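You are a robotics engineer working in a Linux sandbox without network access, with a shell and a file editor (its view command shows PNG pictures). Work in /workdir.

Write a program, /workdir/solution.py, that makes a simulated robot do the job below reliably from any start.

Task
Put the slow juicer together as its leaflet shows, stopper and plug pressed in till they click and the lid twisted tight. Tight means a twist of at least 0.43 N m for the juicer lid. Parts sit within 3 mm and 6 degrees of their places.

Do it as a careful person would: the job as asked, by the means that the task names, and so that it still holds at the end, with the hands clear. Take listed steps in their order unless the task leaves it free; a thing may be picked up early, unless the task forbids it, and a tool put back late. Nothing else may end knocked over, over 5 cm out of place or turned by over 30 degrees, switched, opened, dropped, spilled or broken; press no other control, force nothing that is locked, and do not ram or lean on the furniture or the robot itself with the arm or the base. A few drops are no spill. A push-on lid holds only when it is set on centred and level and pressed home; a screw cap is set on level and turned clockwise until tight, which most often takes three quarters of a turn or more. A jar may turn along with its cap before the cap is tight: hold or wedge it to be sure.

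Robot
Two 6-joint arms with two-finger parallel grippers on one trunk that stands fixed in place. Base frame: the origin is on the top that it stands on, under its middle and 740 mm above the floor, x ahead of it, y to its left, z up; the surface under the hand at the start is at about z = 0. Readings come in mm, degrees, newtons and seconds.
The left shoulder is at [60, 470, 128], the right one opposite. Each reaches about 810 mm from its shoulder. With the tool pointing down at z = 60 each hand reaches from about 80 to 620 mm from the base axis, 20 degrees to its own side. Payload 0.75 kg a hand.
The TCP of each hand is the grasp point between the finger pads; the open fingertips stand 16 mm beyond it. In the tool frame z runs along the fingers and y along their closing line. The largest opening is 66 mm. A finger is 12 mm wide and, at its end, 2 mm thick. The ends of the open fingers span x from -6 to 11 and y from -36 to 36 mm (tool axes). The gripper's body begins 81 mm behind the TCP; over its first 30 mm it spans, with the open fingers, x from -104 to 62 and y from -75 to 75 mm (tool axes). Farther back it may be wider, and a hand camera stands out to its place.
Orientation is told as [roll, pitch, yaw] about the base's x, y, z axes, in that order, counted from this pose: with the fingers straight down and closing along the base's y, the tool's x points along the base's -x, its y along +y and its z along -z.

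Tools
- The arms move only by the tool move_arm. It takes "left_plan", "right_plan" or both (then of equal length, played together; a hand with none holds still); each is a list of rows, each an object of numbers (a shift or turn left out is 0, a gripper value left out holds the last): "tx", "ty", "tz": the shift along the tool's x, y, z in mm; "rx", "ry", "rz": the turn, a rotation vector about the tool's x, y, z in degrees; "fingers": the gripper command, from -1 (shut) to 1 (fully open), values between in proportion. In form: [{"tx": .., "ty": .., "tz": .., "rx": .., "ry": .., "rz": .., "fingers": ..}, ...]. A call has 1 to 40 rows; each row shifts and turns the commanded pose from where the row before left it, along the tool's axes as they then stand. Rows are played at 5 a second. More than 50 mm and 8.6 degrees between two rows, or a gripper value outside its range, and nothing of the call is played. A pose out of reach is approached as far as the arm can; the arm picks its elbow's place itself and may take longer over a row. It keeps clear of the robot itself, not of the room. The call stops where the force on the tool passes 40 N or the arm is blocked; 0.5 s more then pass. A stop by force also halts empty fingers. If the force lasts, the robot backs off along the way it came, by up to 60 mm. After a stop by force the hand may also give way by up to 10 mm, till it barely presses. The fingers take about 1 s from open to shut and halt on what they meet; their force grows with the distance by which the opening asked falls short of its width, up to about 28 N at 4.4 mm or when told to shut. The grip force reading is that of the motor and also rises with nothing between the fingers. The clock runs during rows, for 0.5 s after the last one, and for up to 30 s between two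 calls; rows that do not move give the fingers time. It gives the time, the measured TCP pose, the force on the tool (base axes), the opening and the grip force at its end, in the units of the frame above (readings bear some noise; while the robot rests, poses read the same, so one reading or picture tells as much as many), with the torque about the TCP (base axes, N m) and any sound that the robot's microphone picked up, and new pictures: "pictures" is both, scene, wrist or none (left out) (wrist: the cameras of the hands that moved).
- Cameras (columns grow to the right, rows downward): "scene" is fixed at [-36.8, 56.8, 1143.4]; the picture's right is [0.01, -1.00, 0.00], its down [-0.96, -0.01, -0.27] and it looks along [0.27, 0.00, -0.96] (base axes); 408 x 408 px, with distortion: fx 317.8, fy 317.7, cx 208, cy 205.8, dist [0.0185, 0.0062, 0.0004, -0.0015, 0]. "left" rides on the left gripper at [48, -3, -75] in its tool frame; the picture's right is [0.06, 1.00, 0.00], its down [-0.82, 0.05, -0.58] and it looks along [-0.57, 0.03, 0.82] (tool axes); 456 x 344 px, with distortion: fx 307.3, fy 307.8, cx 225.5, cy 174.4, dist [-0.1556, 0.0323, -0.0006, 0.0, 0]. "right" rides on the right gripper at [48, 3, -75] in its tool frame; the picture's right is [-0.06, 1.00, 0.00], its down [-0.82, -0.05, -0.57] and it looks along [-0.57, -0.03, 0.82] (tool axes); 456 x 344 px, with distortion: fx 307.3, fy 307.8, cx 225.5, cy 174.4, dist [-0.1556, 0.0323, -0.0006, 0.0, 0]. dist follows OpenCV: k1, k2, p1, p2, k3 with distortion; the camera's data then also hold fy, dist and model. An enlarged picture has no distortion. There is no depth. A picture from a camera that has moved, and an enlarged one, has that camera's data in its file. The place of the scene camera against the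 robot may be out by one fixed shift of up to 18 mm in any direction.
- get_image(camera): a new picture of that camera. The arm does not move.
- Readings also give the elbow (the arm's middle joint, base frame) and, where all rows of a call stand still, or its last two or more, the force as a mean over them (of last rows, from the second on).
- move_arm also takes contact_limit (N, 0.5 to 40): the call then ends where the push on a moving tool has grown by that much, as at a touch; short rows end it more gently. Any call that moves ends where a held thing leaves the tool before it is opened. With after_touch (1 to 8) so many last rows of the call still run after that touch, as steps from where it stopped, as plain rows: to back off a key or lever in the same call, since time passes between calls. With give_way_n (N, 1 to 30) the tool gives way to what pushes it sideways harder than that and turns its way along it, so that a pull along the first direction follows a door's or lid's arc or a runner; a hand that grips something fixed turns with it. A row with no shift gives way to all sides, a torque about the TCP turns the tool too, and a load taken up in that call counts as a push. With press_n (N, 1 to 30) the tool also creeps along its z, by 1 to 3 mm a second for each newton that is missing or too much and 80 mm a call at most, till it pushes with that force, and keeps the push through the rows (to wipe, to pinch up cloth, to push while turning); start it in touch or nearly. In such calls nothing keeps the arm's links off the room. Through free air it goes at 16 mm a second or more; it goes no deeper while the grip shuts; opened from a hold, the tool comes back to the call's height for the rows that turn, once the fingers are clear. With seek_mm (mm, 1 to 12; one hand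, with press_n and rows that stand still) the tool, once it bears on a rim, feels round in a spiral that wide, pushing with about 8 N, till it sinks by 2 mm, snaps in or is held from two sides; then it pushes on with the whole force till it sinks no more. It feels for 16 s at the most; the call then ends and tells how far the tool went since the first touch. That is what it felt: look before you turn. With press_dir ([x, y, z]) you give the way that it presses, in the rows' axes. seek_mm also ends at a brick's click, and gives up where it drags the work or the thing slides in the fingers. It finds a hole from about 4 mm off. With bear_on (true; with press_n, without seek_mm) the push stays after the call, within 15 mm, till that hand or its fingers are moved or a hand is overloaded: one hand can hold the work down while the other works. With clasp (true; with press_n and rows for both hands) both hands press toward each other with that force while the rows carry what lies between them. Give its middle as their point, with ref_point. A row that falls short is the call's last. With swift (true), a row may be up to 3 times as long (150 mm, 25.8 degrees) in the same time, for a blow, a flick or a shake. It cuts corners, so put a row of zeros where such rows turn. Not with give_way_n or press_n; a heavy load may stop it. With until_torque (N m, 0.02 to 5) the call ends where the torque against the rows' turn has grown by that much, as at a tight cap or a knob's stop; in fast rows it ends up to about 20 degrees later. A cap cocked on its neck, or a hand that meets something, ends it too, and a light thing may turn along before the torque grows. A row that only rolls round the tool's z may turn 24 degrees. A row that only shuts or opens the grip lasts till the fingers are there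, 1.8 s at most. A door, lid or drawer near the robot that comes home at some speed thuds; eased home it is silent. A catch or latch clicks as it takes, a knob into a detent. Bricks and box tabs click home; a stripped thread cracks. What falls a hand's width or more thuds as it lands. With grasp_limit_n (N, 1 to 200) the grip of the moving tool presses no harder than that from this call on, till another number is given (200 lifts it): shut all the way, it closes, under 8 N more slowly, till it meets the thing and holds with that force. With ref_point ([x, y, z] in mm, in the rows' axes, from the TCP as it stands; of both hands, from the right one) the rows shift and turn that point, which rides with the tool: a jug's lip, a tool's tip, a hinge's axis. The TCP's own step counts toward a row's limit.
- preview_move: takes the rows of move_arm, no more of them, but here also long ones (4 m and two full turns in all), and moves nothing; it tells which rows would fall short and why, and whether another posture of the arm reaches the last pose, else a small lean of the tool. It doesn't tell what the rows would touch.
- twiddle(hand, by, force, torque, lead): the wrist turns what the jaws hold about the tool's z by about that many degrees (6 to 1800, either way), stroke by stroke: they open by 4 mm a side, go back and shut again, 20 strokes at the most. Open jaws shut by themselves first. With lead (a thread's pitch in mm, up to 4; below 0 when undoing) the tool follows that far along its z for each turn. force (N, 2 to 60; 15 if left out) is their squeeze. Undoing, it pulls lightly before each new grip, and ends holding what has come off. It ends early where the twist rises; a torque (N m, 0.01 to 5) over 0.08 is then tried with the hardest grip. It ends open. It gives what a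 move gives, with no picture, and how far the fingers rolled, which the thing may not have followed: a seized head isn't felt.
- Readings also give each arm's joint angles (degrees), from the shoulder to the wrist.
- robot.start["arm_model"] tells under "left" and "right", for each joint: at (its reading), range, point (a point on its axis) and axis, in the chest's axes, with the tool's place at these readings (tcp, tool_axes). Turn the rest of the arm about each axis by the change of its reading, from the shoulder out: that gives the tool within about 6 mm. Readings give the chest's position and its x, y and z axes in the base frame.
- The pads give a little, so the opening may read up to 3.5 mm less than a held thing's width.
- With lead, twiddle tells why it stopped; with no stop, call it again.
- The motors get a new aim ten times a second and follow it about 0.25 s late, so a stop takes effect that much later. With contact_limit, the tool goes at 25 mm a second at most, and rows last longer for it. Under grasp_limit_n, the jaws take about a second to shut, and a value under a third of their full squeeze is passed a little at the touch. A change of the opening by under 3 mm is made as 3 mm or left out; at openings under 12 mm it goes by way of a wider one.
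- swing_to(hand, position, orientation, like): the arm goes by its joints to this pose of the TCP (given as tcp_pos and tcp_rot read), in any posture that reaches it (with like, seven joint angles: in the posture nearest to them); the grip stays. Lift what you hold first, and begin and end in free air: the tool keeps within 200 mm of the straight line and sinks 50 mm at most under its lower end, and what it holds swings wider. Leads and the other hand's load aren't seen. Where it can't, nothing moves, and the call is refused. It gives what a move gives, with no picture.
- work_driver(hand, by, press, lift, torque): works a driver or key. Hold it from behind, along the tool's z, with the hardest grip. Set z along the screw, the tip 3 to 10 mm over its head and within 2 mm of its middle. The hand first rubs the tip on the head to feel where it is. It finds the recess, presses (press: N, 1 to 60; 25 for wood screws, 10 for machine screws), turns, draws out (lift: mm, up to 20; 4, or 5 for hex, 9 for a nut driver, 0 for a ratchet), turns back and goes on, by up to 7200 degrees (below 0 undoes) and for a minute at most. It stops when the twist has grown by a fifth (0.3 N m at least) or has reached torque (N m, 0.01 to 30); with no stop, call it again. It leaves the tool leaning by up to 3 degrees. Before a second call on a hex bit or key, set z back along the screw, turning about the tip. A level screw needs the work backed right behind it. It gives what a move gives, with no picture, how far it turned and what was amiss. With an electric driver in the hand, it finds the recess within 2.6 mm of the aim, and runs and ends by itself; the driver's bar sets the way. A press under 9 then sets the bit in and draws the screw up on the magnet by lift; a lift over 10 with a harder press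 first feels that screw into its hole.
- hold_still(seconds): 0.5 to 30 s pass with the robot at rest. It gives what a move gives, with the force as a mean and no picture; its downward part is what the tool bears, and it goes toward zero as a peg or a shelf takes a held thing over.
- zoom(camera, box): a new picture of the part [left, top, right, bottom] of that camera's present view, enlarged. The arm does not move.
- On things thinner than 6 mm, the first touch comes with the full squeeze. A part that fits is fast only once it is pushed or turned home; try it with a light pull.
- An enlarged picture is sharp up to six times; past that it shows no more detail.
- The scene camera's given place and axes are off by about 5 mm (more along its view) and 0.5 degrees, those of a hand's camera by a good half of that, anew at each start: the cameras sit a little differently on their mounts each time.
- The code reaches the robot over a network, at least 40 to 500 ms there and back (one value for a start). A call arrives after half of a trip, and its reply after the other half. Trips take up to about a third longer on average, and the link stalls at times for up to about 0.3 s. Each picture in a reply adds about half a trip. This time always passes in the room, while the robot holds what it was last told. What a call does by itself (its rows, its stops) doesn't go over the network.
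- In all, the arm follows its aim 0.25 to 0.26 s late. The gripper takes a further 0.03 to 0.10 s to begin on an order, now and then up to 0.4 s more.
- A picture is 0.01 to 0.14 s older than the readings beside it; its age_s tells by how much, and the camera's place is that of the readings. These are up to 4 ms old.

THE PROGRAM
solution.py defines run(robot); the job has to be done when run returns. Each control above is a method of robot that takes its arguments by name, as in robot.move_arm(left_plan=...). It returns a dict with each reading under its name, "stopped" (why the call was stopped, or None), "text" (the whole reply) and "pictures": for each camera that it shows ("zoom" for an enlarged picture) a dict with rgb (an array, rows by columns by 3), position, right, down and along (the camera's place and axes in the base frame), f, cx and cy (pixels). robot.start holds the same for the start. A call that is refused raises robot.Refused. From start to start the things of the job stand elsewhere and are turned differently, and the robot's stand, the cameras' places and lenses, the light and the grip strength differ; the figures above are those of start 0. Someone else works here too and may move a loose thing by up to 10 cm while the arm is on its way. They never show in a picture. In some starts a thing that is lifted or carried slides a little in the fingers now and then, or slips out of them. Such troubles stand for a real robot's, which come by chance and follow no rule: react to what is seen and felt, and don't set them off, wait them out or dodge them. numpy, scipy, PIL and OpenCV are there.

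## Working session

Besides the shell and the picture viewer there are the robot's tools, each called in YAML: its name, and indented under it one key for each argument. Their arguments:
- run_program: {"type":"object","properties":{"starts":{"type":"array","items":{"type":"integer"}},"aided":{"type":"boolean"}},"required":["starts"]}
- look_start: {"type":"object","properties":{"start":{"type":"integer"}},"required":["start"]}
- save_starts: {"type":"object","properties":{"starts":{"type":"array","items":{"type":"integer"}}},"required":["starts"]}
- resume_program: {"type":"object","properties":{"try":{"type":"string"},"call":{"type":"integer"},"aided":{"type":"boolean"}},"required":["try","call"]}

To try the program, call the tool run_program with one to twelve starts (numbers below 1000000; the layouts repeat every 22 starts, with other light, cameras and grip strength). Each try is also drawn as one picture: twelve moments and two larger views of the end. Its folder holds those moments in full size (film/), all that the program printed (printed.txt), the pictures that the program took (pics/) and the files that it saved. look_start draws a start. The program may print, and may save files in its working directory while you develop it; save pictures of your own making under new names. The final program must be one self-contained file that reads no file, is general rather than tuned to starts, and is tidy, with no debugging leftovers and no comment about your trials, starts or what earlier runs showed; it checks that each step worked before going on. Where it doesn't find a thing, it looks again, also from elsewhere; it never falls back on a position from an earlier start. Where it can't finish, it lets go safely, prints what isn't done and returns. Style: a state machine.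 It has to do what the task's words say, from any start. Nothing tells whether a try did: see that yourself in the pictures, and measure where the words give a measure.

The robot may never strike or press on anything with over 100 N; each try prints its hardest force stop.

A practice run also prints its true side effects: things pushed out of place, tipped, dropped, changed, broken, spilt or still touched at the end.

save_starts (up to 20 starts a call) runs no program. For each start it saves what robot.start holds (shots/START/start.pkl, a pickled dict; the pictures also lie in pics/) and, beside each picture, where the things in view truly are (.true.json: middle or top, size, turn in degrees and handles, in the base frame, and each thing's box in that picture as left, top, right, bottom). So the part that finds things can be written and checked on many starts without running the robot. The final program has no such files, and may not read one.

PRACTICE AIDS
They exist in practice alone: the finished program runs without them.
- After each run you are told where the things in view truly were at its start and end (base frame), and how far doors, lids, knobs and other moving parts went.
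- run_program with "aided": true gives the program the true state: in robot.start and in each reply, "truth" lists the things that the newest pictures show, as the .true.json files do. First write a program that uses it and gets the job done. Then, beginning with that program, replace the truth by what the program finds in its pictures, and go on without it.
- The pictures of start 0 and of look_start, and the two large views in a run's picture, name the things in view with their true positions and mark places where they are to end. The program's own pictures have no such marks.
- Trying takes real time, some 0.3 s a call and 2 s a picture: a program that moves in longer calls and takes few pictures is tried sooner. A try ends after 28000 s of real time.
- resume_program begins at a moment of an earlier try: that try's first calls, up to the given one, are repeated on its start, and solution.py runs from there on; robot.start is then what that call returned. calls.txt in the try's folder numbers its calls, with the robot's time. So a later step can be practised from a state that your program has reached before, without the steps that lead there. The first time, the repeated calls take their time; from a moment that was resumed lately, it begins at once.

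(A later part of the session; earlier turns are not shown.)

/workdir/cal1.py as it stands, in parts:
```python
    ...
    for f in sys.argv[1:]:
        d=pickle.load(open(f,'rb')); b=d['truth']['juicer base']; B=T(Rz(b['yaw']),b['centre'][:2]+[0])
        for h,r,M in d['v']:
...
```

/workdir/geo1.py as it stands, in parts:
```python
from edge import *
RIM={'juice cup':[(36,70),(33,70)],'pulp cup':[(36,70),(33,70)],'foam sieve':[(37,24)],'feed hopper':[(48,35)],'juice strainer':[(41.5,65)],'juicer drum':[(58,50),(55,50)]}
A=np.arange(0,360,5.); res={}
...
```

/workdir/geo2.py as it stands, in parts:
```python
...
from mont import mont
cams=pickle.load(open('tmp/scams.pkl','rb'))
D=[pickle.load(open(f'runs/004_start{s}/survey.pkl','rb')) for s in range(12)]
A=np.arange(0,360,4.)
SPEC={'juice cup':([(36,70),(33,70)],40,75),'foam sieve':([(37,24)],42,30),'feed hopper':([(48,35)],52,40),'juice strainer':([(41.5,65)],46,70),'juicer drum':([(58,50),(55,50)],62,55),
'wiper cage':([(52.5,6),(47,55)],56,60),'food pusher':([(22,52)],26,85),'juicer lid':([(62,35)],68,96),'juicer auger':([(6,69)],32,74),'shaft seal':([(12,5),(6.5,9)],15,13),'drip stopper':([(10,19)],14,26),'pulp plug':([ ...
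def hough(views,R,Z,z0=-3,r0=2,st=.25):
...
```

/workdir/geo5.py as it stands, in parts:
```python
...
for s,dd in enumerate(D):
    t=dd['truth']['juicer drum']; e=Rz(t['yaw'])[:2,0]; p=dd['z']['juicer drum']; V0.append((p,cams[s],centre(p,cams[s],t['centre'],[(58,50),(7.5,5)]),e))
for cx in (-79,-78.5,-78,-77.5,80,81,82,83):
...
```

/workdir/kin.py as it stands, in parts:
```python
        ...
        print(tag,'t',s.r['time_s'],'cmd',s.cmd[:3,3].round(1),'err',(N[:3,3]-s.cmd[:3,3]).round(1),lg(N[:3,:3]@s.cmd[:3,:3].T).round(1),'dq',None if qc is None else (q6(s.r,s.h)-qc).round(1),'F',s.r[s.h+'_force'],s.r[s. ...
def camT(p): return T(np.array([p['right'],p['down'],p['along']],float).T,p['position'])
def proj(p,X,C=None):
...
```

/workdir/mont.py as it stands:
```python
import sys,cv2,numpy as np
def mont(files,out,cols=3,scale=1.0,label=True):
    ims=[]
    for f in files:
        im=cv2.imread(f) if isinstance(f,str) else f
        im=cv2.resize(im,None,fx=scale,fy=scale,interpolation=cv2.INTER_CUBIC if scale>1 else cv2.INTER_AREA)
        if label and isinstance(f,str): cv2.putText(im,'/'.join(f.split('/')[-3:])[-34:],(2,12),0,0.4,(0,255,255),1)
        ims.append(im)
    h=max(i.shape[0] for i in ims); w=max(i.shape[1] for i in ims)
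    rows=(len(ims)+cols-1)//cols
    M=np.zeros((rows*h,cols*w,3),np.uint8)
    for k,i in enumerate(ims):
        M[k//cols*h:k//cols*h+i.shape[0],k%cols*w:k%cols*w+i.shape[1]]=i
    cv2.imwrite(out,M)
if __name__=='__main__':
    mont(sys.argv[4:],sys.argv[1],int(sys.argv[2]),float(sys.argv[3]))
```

```bash
cd /workdir
mkdir -p src; cat > src/a_maths.py <<'EOF'
"""Assembles the slow juicer in the order of its leaflet.

The scene camera finds the parts, the hand cameras calibrate both arms on the
juicer's base, and a state machine then picks, seats and checks one part after
the other. Lengths are in mm and angles in degrees; a pose is a 4x4 matrix.
"""
import math
from dataclasses import dataclass, field

import cv2
import numpy as np
from scipy.optimize import least_squares
from scipy.spatial.transform import Rotation

# ---------------------------------------------------------------- poses

UP = np.array([0.0, 0.0, 1.0])
TOOL_DOWN = np.diag([-1.0, 1.0, -1.0, 1.0])


def shift(x=0.0, y=0.0, z=0.0):
    pose = np.eye(4)
    pose[:3, 3] = x, y, z
    return pose


def spin(axis, angle):
    """A turn about the x, y or z axis (0, 1 or 2)."""
    c, s = math.cos(math.radians(angle)), math.sin(math.radians(angle))
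    i, j = (axis + 1) % 3, (axis + 2) % 3
    pose = np.eye(4)
    pose[i, i], pose[i, j], pose[j, i], pose[j, j] = c, -s, s, c
    return pose


def screw(step):
    """The pose of a shift (first three values) and a rotation vector (last three)."""
    pose = shift(*step[:3])
    pose[:3, :3] = cv2.Rodrigues(np.radians(np.asarray(step[3:], float)))[0]
    return pose


def unscrew(pose):
    return np.r_[pose[:3, 3], Rotation.from_matrix(pose[:3, :3]).as_rotvec(degrees=True)]


def inverse(pose):
    back = np.eye(4)
    back[:3, :3] = pose[:3, :3].T
    back[:3, 3] = -back[:3, :3] @ pose[:3, 3]
    return back


def apply(pose, points):
    return np.asarray(points, float) @ pose[:3, :3].T + pose[:3, 3]


def norm(vectors):
    return np.linalg.norm(vectors, axis=-1)


def unit(vectors):
    return vectors / (norm(vectors)[..., None] + 1e-12)


def wrap(angle):
    return (angle + 180.0) % 360.0 - 180.0


def bearing(vector):
    return math.degrees(math.atan2(vector[1], vector[0]))


def tilt(pose):
    return math.degrees(math.acos(min(1.0, max(-1.0, pose[2, 2]))))


def standing(x, y, z=0.0, yaw=0.0):
    return shift(x, y, z) @ spin(2, yaw)


def levelled(pose):
    """The pose after the least turn that makes its z axis upright."""
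    axis = np.cross(pose[:3, 2], UP)
    level = screw(np.r_[0, 0, 0, unit(axis) * tilt(pose)]) @ pose
    level[:3, 3] = pose[:3, 3]
    return level


def between(first, last, share):
    pose = first @ screw(np.r_[0, 0, 0, unscrew(inverse(first) @ last)[3:] * share])
    pose[:3, 3] = first[:3, 3] + share * (last[:3, 3] - first[:3, 3])
    return pose


EOF
cat > src/b_shapes.py <<'EOF'
# ---------------------------------------------------------------- shapes

def circle(radius, z, x=0.0, angles=None):
    """Points and tangents of a level circle."""
    if angles is None:
        angles = np.linspace(0, 360, int(np.clip(radius * 3.2, 40, 110)), endpoint=False)
    c, s = np.cos(np.radians(angles)), np.sin(np.radians(angles))
    return np.c_[x + radius * c, radius * s, z + 0 * c], np.c_[-s, c, 0 * c]


def line(first, last):
    """Points and tangents of a straight edge."""
    first, last = np.array(first, float), np.array(last, float)
    count = max(3, int(norm(last - first) / 3))
    points = first + np.linspace(0.1, 0.9, count)[:, None] * (last - first)
    return points, np.tile(unit(last - first), (count, 1))


class Shape:
    """A turned part: its sections in (radius, height) and the edges that show in a picture."""

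    GRID = 0.25

    def __init__(self, sections, rims, curves=(), clear=False):
        corners = np.concatenate(sections)
        self.radius, self.height = corners.max(axis=0)
        self.bound = math.hypot(self.radius, self.height / 2)
        self.sections, self.clear = sections, clear
        self.keyed = bool(curves)
        body = np.zeros((int(self.height / self.GRID) + 5, int(self.radius / self.GRID) + 5), np.uint8)
        for section in sections:
            cv2.fillPoly(body, [np.round(np.array(section) / self.GRID + [0, 2]).astype(np.int32)], 1)
        self.body = cv2.erode(body, np.ones((3, 3))) > 0
        edges = [circle(*rim) for rim in rims] + list(curves)
        self.points, self.tangents = (np.concatenate(column) for column in zip(*edges))
        self.skin = self.spread_over_faces(sections)

    @staticmethod
    def spread_over_faces(sections, count=160):
        """Points spread evenly over the surface, where its colour is read."""
        spots = np.concatenate([np.linspace(a, b, 2 + int(2 * math.dist(a, b)))[1:-1]
                                for section in sections
                                for a, b in zip(section, section[1:] + section[:1])])
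        area = np.cumsum(spots[:, 0])
        radius, z = spots[np.searchsorted(area, (np.arange(count) + 0.5) / count * area[-1])].T
        angle = 2.39996 * np.arange(count)
        return np.c_[radius * np.cos(angle), radius * np.sin(angle), z]

    def solid(self, points):
        rows, columns = self.body.shape
        row = np.clip(points[..., 2] / self.GRID + 2.5, 0, rows - 1).astype(int)
        radius = np.hypot(points[..., 0], points[..., 1])
        return self.body[row, np.minimum(radius / self.GRID + 0.5, columns - 1).astype(int)]

    def blocks(self, points):
        """Which of these points, in the part's frame, stop a line of sight."""
        return self.solid(points) & (not self.clear)

    def gap(self, points):
        """How far these points are from the part's envelope."""
        return cylinder_gap(points, self.radius, 0, self.height)


def cylinder_gap(points, radius, bottom, top):
    side = np.hypot(points[..., 0], points[..., 1]) - radius
    end = np.maximum(points[..., 2] - top, bottom - points[..., 2])
    return np.hypot(np.maximum(side, 0), np.maximum(end, 0)) + np.minimum(np.maximum(side, end), 0)


def box_gap(points, low, high):
    out = np.maximum(np.array(low, float) - points, points - np.array(high, float))
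    return norm(np.maximum(out, 0)) + np.minimum(out.max(axis=-1), 0)


class Base(Shape):
    """The motor base. Its x axis points to the pulp side."""

    TRAY, DECK, ARCS, SHAFT, RING_X = 11.0, 104.0, 112.7, 138.0, 132.0
    OVAL = np.array([86.5, 66.7])

    def __init__(self):
        arc = np.r_[np.arange(21, 165, 3.0), np.arange(198, 340, 3.0)]
        curves = [circle(r, z, 0, arc) for r in (58.7, 64) for z in (self.DECK - 0.3, self.ARCS)]
        for x in (-self.RING_X, self.RING_X):
            curves += [circle(r, z, x, np.arange(0, 360, 5.0)) for r, z in ((39.1, 15.3), (36.5, 15.3), (36.5, 11.5))]
        points, tangents = circle(1, self.TRAY, 0, np.arange(0, 360, 4.0))
        curves.append((points * [*self.OVAL, 1], unit(tangents * [*self.OVAL, 1])))
        super().__init__([[(58.7, 103), (64, 103), (64, self.ARCS), (58.7, self.ARCS)]], (), curves)
        self.skin = np.concatenate([circle(r, self.DECK + 0.5, 0, np.arange(0, 360, 30.0))[0] for r in (25, 45)])
        self.radius, self.height, self.bound = 180.0, self.SHAFT, 195.0

    def blocks(self, points):
        z = points[..., 2]
        motor = (norm(points[..., :2] / (self.OVAL - 0.3)) < 1) & (z < self.DECK - 0.8) & (z > self.TRAY)
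        radius = np.hypot(np.abs(points[..., 0]) - self.RING_X, points[..., 1])
        rings = (np.abs(radius - 37.8) < 1.1) & (z < 15) & (z > self.TRAY)
        shaft = (norm(points[..., :2]) < 6) & (z < self.SHAFT) & (z > self.TRAY)
        return motor | rings | shaft | (self.solid(points) & (np.abs(points[..., 1]) > 15))

    def gap(self, points):
        core = points.copy()
        core[..., 0] -= np.clip(core[..., 0], -20, 20)
        return np.minimum.reduce([cylinder_gap(core, 67, 0, self.DECK),
                                  cylinder_gap(points, 64, 0, self.ARCS),
                                  cylinder_gap(points, 7, 0, self.SHAFT),
                                  box_gap(points, (-180, -72, 0), (180, 72, 14))])


class Drum(Shape):
    """The clear drum with its two black spouts. Its x axis points to the pulp side."""

    JUICE_X, PULP_X, SOCKET, FLOOR = -78.0, 80.0, 22.0, 5.0

    def __init__(self):
        curves = [circle(r, self.SOCKET, x) for x, radii in ((self.JUICE_X, (7.5, 11.25)), (self.PULP_X, (11.5, 15.25)))
                  for r in radii]
        self.spouts = (((-118, -11, 0), (-58, 11, 14)), ((58, -17, 0), (118, 17, 14)))
        for side, half in ((-1, 11), (1, 17)):
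            for z in (1.5, 12.5):
                curves += [line((side * 92, y, z), (side * 116, y, z)) for y in (-half, half)]
                curves.append(line((side * 118, 2 - half, z), (side * 118, half - 2, z)))
        super().__init__([[(7.5, 0), (58, 0), (58, 50), (54.2, 50), (54.2, 5), (7.5, 5)]],
                         [(58, 50), (54.2, 50), (58, 0), (54.2, 5), (7.5, 5)], curves, clear=True)
        self.bound = 122.0

    def blocks(self, points):
        return np.minimum(*(box_gap(points, *spout) for spout in self.spouts)) < -0.6

    def gap(self, points):
        return np.minimum.reduce([super().gap(points)] + [box_gap(points, low, np.add(high, (0, 0, 8)))
                                                          for low, high in self.spouts])


def bung(head, stem):
    return Shape([[(0, 0), (stem, 0), (stem, 9), (head, 9), (head, 20), (head - 2, 22), (0, 22)]],
                 [(head - 2, 22), (head, 20), (head, 9), (stem, 0)])


CUP = Shape([[(0, 0), (33, 0), (36, 70), (32.9, 70), (30.3, 3), (0, 3)]],
            [(36, 70), (32.9, 70), (33, 0), (30.3, 3)])
SHAPES = {
    "base": Base(),
    "pulp cup": CUP,
    "juice cup": CUP,
    "sieve": Shape([[(0, 0), (26, 0), (31.5, 14.5), (37, 14.5), (37, 24), (30.25, 24), (27.25, 21),
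                     (27.25, 13.5), (23, 4), (0, 4)]],
                   [(37, 24), (37, 14.5), (27.25, 21), (27.25, 13.5), (23, 4)]),
    "drum": Drum(),
    "stopper": bung(10, 6.8),
    "plug": bung(14, 10.8),
    "seal": Shape([[(6.5, 0), (10.5, 0), (12, 1.5), (12, 7.5), (10.5, 9), (6.5, 9)]],
                  [(6.5, 9), (12, 7.5), (12, 1.5), (6.5, 0)]),
    "cage": Shape([[(43, 0), (52.5, 0), (52.5, 8), (43, 8)], [(43, 45.5), (47.5, 45.5), (47.5, 55), (43, 55)]],
                  [(47.5, 55), (43, 55), (47.5, 45.5), (43, 45.5), (52.5, 8), (43, 8), (52.5, 0), (43, 0)]),
    "strainer": Shape([[(12.6, 0), (28.8, 0), (28.8, 5), (27.6, 5), (38.5, 55), (41.5, 55), (41.5, 65), (37, 65),
                        (37, 55), (26, 5), (12.6, 5)]],
                      [(41.5, 65), (37, 65), (41.5, 55), (37, 55), (28.8, 0), (12.6, 5)]),
    "auger": Shape([[(0, 0), (19, 0), (24, 46), (6.75, 56), (6.75, 68), (0, 69)]],
                   [(6.75, 68), (6.75, 56), (24, 46), (19, 0)]),
    "lid": Shape([[(58.7, 0), (63.5, 0), (63.5, 10), (62.5, 10), (62.5, 36), (21.7, 36), (21.7, 91.5), (18, 91.5),
                   (18, 31.5), (54, 31.5), (54, 10), (58.7, 10)]],
                 [(62.6, 36), (62.6, 10), (63.4, 0), (21.7, 91.2), (18, 91.2), (21.7, 36), (18, 36)], clear=True),
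    "hopper": Shape([[(22.5, 0), (26, 0), (26, 12), (48, 24), (48, 35), (43.5, 35), (43.5, 25), (17.7, 15),
                      (17.7, 12), (22.5, 12)]],
                    [(48, 35), (43.5, 35), (48, 24), (43.5, 25), (17.7, 15)]),
    "pusher": Shape([[(0, 0), (16.8, 0), (16.8, 46), (22, 46), (22, 50), (12, 50), (12.3, 77), (10, 80), (0, 80)]],
                    [(10, 80), (12.3, 77), (22, 50), (12, 50), (16.8, 0)]),
}


class Fingers:
    """Both fingers in the tool frame, a little enlarged, as they hide things from the hand's camera."""

    height, bound = 0.0, 95.0

    def __init__(self, opening):
        self.half = opening / 2

    def blocks(self, points):
        depth = 16 - points[..., 2]
        out = np.abs(points[..., 1]) - self.half
        thick = np.interp(depth, (0, 16, 31, 43, 56), (1.5, 8, 17, 22, 26))
        wide = np.interp(depth, (0, 45, 58), (6, 20, 28))
        return ((depth > -2) & (depth < 75) & (out > 0.1 * depth - 2.5) & (out < thick + 3)
                & (np.abs(points[..., 0] - 2.5) < wide + 2))


EOF
cat > src/c_vision.py <<'EOF'
# ---------------------------------------------------------------- pictures

def camera_pose(shot):
    pose = shift(*shot["position"])
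    left, _, right = np.linalg.svd(np.array([shot["right"], shot["down"], shot["along"]], float).T)
    pose[:3, :3] = left @ right
    return pose


class Picture:
    """A camera picture with the camera's pose, its edges by direction and its colours."""

    BINS = 12

    def __init__(self, shot, pose=None, blockers=()):
        self.rgb = shot["rgb"]
        self.pose = camera_pose(shot) if pose is None else pose
        self.focal = np.array([shot["f"], shot.get("fy") or shot["f"]], float)
        self.centre = np.array([shot["cx"], shot["cy"]], float)
        self.lens = shot.get("dist")
        self.size = np.array(self.rgb.shape[1::-1])
        self.blockers = list(blockers)
        self.plain = cv2.GaussianBlur(self.rgb.astype(np.float32) / 255, (0, 0), 0.9)
        self.linear = cv2.GaussianBlur((self.rgb.astype(np.float32) / 255) ** 2, (0, 0), 0.8)
        self.edge_distance = self.find_edges()

    def find_edges(self):
        """For each direction, how far every pixel is from an edge that runs this way."""
        soft = cv2.GaussianBlur(np.sqrt(self.plain + 0.03), (0, 0), 0.7)
        dx, dy = cv2.Sobel(soft, -1, 1, 0), cv2.Sobel(soft, -1, 0, 1)
        xx, xy, yy = (dx * dx).sum(2), (dx * dy).sum(2), (dy * dy).sum(2)
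        angle = 0.5 * np.arctan2(2 * xy, xx - yy)
        size = 1000 * np.sqrt((xx + yy + np.hypot(xx - yy, 2 * xy)) / 2)
        floor = float(np.clip(1.8 * np.median(size), 35, 70))
        edges = cv2.Canny((size * np.cos(angle)).astype(np.int16), (size * np.sin(angle)).astype(np.int16),
                          floor, 1.7 * floor, L2gradient=True) > 0
        maps = []
        for k in range(self.BINS):
            along = np.abs((angle / np.pi * self.BINS - k + self.BINS / 2) % self.BINS - self.BINS / 2) < 1.1
            maps.append(cv2.distanceTransform((~(edges & along)).astype(np.uint8), cv2.DIST_L2, 3))
        return np.minimum(np.array(maps), 60).astype(np.float16)

    def project(self, points):
        local = (np.asarray(points, float) - self.pose[:3, 3]) @ self.pose[:3, :3]
        flat = np.clip(local[..., :2] / np.maximum(local[..., 2:], 1e-3), -1.6, 1.6)
        if self.lens is not None:
            k1, k2, p1, p2, k3 = self.lens
            x, y, rr = flat[..., 0], flat[..., 1], (flat ** 2).sum(-1)
            gain = 1 + rr * (k1 + rr * (k2 + rr * k3))
            flat = np.stack([x * gain + 2 * p1 * x * y + p2 * (rr + 2 * x * x),
                             y * gain + 2 * p2 * x * y + p1 * (rr + 2 * y * y)], -1)
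        return flat * self.focal + self.centre

    def normals(self, points, tangents):
        along = unit(self.project(points + 0.1 * tangents) - self.project(points))
        return np.c_[along[:, 1], -along[:, 0]]

    def scale(self, point):
        """Pixels per mm at this point."""
        return self.focal[0] / max(norm(point - self.pose[:3, 3]), 1.0)

    def holds(self, points, margin=4):
        pixels = self.project(points)
        return ((pixels > margin) & (pixels < self.size - 1 - margin)).all(-1)

    def sees(self, points, blockers):
        """Which points lie in the picture with nothing known between them and the camera."""
        seen = self.holds(points)
        rays = self.pose[:3, 3] - points
        length, rays = norm(rays), unit(rays)
        for shape, pose in [*blockers, *self.blockers]:
            middle = apply(pose, (0, 0, shape.height / 2)) - points
            nearest = (middle * rays).sum(1)
            near = seen & (norm(middle - nearest[:, None] * rays) < shape.bound) & (nearest > -shape.bound)
            if near.any():
                steps = np.maximum(nearest[near] - shape.bound, 0.8)[:, None] + np.arange(0, 2 * shape.bound, 1.5)
                back = inverse(pose)
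                path = apply(back, points[near])[:, None] + steps[..., None] * (rays[near] @ back[:3, :3].T)[:, None]
                seen[near] = ~(shape.blocks(path) & (steps < length[near, None] - 15)).any(1)
        return seen

    def index(self, pixels):
        column, row = np.moveaxis(np.clip(pixels + 0.5, 0, self.size - 1).astype(np.int32), -1, 0)
        return row, column

    def nearness(self, pixels, normals, tolerance):
        """From 1 on an edge of the right direction down to 0 far from any."""
        bins = np.round(np.arctan2(normals[:, 1], normals[:, 0]) / np.pi * self.BINS).astype(int) % self.BINS
        distance = self.edge_distance[(bins, *self.index(pixels))].astype(np.float32)
        return 1 / (1 + (distance / tolerance) ** 2)

    def edge_offsets(self, pixels, normals, reach):
        """The way along each normal to the best edge within reach, and whether there is one."""
        steps = np.arange(-reach - 1, reach + 1.01, 0.5)
        spots = (pixels[:, None] + steps[:, None] * normals[:, None]).astype(np.float32)
        profile = cv2.remap(self.linear, spots, None, cv2.INTER_LINEAR, borderMode=cv2.BORDER_REPLICATE)
        slope, steps = norm(profile[:, 2:] - profile[:, :-2]), steps[1:-1]
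        contrast = slope / (profile[:, 1:-1].mean(2) + 0.01) ** 0.75
        peaks = np.zeros_like(slope)
        peaks[:, 1:-1] = contrast[:, 1:-1] * ((slope[:, 1:-1] >= slope[:, 2:]) & (slope[:, 1:-1] > slope[:, :-2]))
        best = np.clip(np.argmax(np.sqrt(peaks) * np.exp(-(steps / reach) ** 2), 1), 1, len(steps) - 2)
        each = np.arange(len(pixels))
        before, top, after = (slope[each, best + k] for k in (-1, 0, 1))
        fine = np.clip(0.25 * (before - after) / (before - 2 * top + after - 1e-9), -0.25, 0.25)
        return steps[best] + fine, peaks[each, best] > 0.035


@dataclass
class Fit:
    pose: np.ndarray
    support: float = 0.0
    seen: float = 0.0
    merit: float = -1.0
    information: np.ndarray = None


def moved(pose, frame, step):
    return frame @ screw(step) @ inverse(frame) @ pose


def pixel_rates(picture, points, frame):
    """Pixels of the points, and how they change with each shift and turn in this frame."""
    pixels = picture.project(points)
    moves = [np.broadcast_to(frame[:3, k], points.shape) for k in range(3)]
    moves += [np.radians(np.cross(frame[:3, k], points - frame[:3, 3])) for k in range(3)]
    return pixels, np.array([(picture.project(points + 0.01 * move) - pixels) / 0.01 for move in moves])


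def outline(picture, shape, pose, blockers):
    """The shape's edge points and tangents that show in the picture, in the shape's frame."""
    seen = picture.sees(apply(pose, shape.points), [(shape, pose), *blockers])
    return shape.points[seen], shape.tangents[seen]


def refine(pictures, shape, guess, frame, spread, step, blockers):
    """Least squares on the nearest edges, starting from a step away from the guess."""
    loose = 1 / np.maximum(spread, 1e-3) ** 2
    step = step.copy()
    for reach in (3.5, 2.5, 2, 1.5, 1.5):
        pose = moved(guess, frame, step)
        if reach > 2:
            outlines = [outline(picture, shape, pose, blockers) for picture in pictures]
        information, pull, hits = np.zeros((6, 6)), np.zeros(6), []
        for picture, (points, tangents) in zip(pictures, outlines):
            if len(points) < 8:
                continue
            points = apply(pose, points)
            normals = picture.normals(points, tangents @ pose[:3, :3].T)
            pixels, rates = pixel_rates(picture, points, frame @ shift(*step[:3]))
            offsets, found = picture.edge_offsets(pixels, normals, reach)
            rates = (rates * normals).sum(2)
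            noise = math.hypot(0.3, 0.12 * picture.scale(points.mean(0)))
            weight = found / (1 + (offsets / max(noise, reach / 3.5)) ** 2) / noise ** 2 / 4
            information += (rates * weight) @ rates.T
            pull += (rates * weight) @ offsets
            hits.append(picture.nearness(pixels, normals, 1.0 + noise))
        if not hits:
            return Fit(guess)
        step += np.linalg.solve(information + np.diag(loose), pull - loose * step)
    hits = np.concatenate(hits)
    merit = hits.mean() * len(hits) / (len(hits) + 15) - 0.004 * (loose * step ** 2).sum()
    return Fit(moved(guess, frame, step), float(np.mean(hits > 0.5)), len(hits) / len(shape.points), merit, information)


def fit(pictures, shape, guess, spread, frame=None, blockers=(), tries=3):
    """The pose near the guess that best explains the pictures' edges.

    spread is the guess's uncertainty: three shifts and three turns in frame (the guess's own if left out).
    """
    frame = guess if frame is None else frame
    spread = np.array(spread, float)
    random = np.random.default_rng(0)
    views = []
    for picture in pictures:
        points, tangents = outline(picture, shape, guess, blockers)
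        if len(points) >= 8:
            every = 1 + len(points) // 130
            points = apply(guess, points[::every])
            views.append((picture, picture.normals(points, tangents[::every] @ guess[:3, :3].T),
                          *pixel_rates(picture, points, frame)))
    if not views:
        return Fit(guess)
    across = np.concatenate([(rates * normals).sum(2) for _, normals, _, rates in views], 1)
    metric = across @ across.T / across.shape[1]

    def scores(steps, tolerance):
        near = [picture.nearness(pixels + np.tensordot(steps, rates, 1), normals, tolerance)
                for picture, normals, pixels, rates in views]
        return np.concatenate(near, 1).mean(1) - 0.004 * ((steps / np.maximum(spread, 1e-3)) ** 2).sum(1)

    def apart(steps, step):
        return np.sqrt((((steps - step) @ metric) * (steps - step)).sum(-1))

    width = math.sqrt(np.diag(metric) @ spread ** 2)
    steps = random.normal(size=(6000, 6)) * spread * 1.2
    steps[0] = 0
    tolerance = max(1.5, width / 7)
    while True:
        ranked, leaders = steps[np.argsort(-scores(steps, tolerance))[:600]], []
        while len(ranked) and len(leaders) < (12 if tolerance > 1.5 else tries):
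            leaders.append(ranked[0])
            ranked = ranked[apart(ranked, ranked[0]) > 1.2 * tolerance]
        if tolerance <= 1.5:
            break
        scatter = np.linalg.inv(metric / (0.8 * tolerance) ** 2 + np.diag(2 / np.maximum(spread, 1e-4) ** 2))
        jitter = random.normal(size=(200, 6)) @ np.linalg.cholesky(scatter).T
        steps = (np.array(leaders)[:, None] + jitter).reshape(-1, 6)
        tolerance = max(1.5, tolerance * 0.6)
    return max((refine(pictures, shape, guess, frame, spread, step, blockers) for step in leaders),
               key=lambda found: found.merit)


EOF
cat > build.sh <<'EOF'
#!/bin/bash
cd /workdir; cat src/*.py > main.py
EOF
chmod +x build.sh; ./build.sh
cat > dbg.py <<'EOF'
from main import *
import pickle,glob
from mont import mont
np.set_printoptions(suppress=True,precision=2,linewidth=200)
FULL={'base':'juicer base','pulp cup':'pulp cup','juice cup':'juice cup','sieve':'foam sieve','drum':'juicer drum','stopper':'drip stopper','plug':'pulp plug','seal':'shaft seal','cage':'wiper cage','strainer':'juice strainer','auger':'juicer auger','lid':'juicer lid','hopper':'feed hopper','pusher':'food pusher'}
def tpose(t): return standing(t['centre'][0],t['centre'][1],0,t['yaw'])
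def draw(pic,items,blockers=(),k=2,edges=False,text=''):
    im=(255*(pic.rgb[...,::-1]/255.)**.75).astype(np.uint8)
    if edges: im[pic.edge_distance.min(0)==0]=(255,128,0)
    im=cv2.resize(im,None,fx=k,fy=k)
    for shape,pose,col in items:
        P,_=outline(pic,shape,pose,blockers)
        if len(P):
            for u in pic.project(apply(pose,P)): cv2.circle(im,(int(round((u[0]+.5)*k-.5)),int(round((u[1]+.5)*k-.5))),1,col,-1)
    cv2.putText(im,text,(3,im.shape[0]-6),0,.28*k,(0,255,255),1)
    return im
EOF
cat > t_col.py <<'EOF'
from dbg import *
import time
cams=pickle.load(open('tmp/scams.pkl','rb')); R={n:[] for n in FULL}; W=[]; t0=time.time()
for s in range(12):
    d=pickle.load(open(f'runs/004_start{s}/survey.pkl','rb'))
    def feat(pic,P):
        c=np.log(pic.plain[pic.index(pic.project(P))]+.03); return np.c_[c[:,0]-c[:,1],c[:,2]-c[:,1],c.mean(1)]
    pic=Picture(d['scene'],cams[s]); G=np.stack(np.meshgrid(np.arange(50,520,10),np.arange(-450,350,10),[0]),-1).reshape(-1,3); w=np.median(feat(pic,G[pic.holds(G)]),0); W.append(w)
    for n,f in FULL.items():
        pic=Picture(d['z'][f],cams[s]); g=tpose(d['truth'][f]); sh=SHAPES[n]
        o=fit([pic],sh,g@shift(6,-5,0),[8,8,0,0,0,3 if sh.keyed else 0])
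        P=apply(g,sh.skin); P=P[pic.sees(P,[(sh,g)])]; F=feat(pic,P)-[0,0,w[2]]
        R[n].append(np.r_[np.median(F,0),1.48*np.median(abs(F-np.median(F,0)),0),norm(o.pose[:3,3]-g[:3,3]),o.support])
print(time.time()-t0,'wood',np.mean(W,0),np.std(W,0))
for n in R: a=np.array(R[n]); print('%10s'%n,np.median(a[:,:3],0),a[:,:3].std(0),np.median(a[:,3:6],0),'err',np.sort(a[:,6])[[6,10,11]],'sup',np.sort(a[:,7])[[0,1,6]])
EOF
python3 t_col.py
```

```text
27.835383415222168 wood [ 0.37 -0.35 -0.89] [0.03 0.04 0.11]
      base [ 0.04 -0.04  0.7 ] [0.02 0.03 0.04] [0.   0.   0.02] err [0.66 1.33 1.44] sup [0.8  0.83 0.86]
  pulp cup [ 0.04 -0.02 -0.44] [0.04 0.04 0.05] [0.1  0.07 0.29] err [0.22 0.31 0.41] sup [0.86 0.88 0.95]
 juice cup [-0.44 -0.89 -0.49] [0.03 0.06 0.06] [0.38 0.16 0.29] err [0.19 0.55 0.69] sup [0.95 0.96 0.98]
     sieve [ 0.03 -0.04  0.39] [0.02 0.03 0.08] [0.02 0.03 0.43] err [0.36 0.57 0.61] sup [0.88 0.91 0.96]
      drum [ 0.08 -0.09  0.02] [0.03 0.04 0.11] [0.06 0.06 0.19] err [0.32 0.44 0.49] sup [0.78 0.8  0.83]
   stopper [ 1.15 -0.12 -0.37] [0.07 0.04 0.07] [0.21 0.11 0.32] err [0.48 0.63 0.66] sup [0.82 0.86 0.92]
      plug [ 0.21 -1.18  0.09] [0.03 0.1  0.06] [0.12 0.14 0.33] err [0.35 0.51 0.57] sup [0.73 0.75 0.88]
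      seal [ 0.62 -0.78 -0.26] [0.06 0.07 0.09] [0.16 0.14 0.4 ] err [0.42 0.74 0.88] sup [0.57 0.66 0.82]
      cage [-0.76 -0.09 -0.2 ] [0.08 0.04 0.07] [0.29 0.07 0.33] err [0.36 0.71 0.95] sup [0.79 0.82 0.86]
  strainer [ 0.08 -0.07 -1.02] [0.02 0.04 0.13] [0.14 0.14 0.35] err [0.34 0.37 0.51] sup [0.87 0.92 0.95]
     auger [ 0.48 -0.42 -0.47] [0.05 0.07 0.08] [0.09 0.1  0.41] err [0.51 0.68 0.81] sup [0.86 0.86 0.92]
       lid [ 0.01 -0.06  0.11] [0.03 0.04 0.14] [0.06 0.03 0.09] err [0.46 0.7  0.8 ] sup [0.29 0.53 0.69]
    hopper [ 0.06 -0.07  0.56] [0.02 0.03 0.05] [0.02 0.03 0.17] err [0.33 0.51 0.63] sup [0.77 0.92 0.95]
    pusher [ 0.24 -0.11 -0.76] [0.04 0.04 0.15] [0.21 0.13 0.39] err [0.5  0.9  1.14] sup [0.75 0.77 0.89]
```

```bash
cd /workdir; ls; cat build.sh; wc -l src/*.py
```

```text
__pycache__
build.sh
cal1.py
cal2.py
cal3.py
dbg.py
edge.py
geo1.py
geo2.py
geo3.py
geo4.py
geo5.py
kin.py
main.py
mont.py
pics
runs
shots
solution.py
src
start0
t_col.py
tmp
#!/bin/bash
cd /workdir; cat src/*.py > main.py
   95 src/a_maths.py
  187 src/b_shapes.py
  212 src/c_vision.py
  494 total
```

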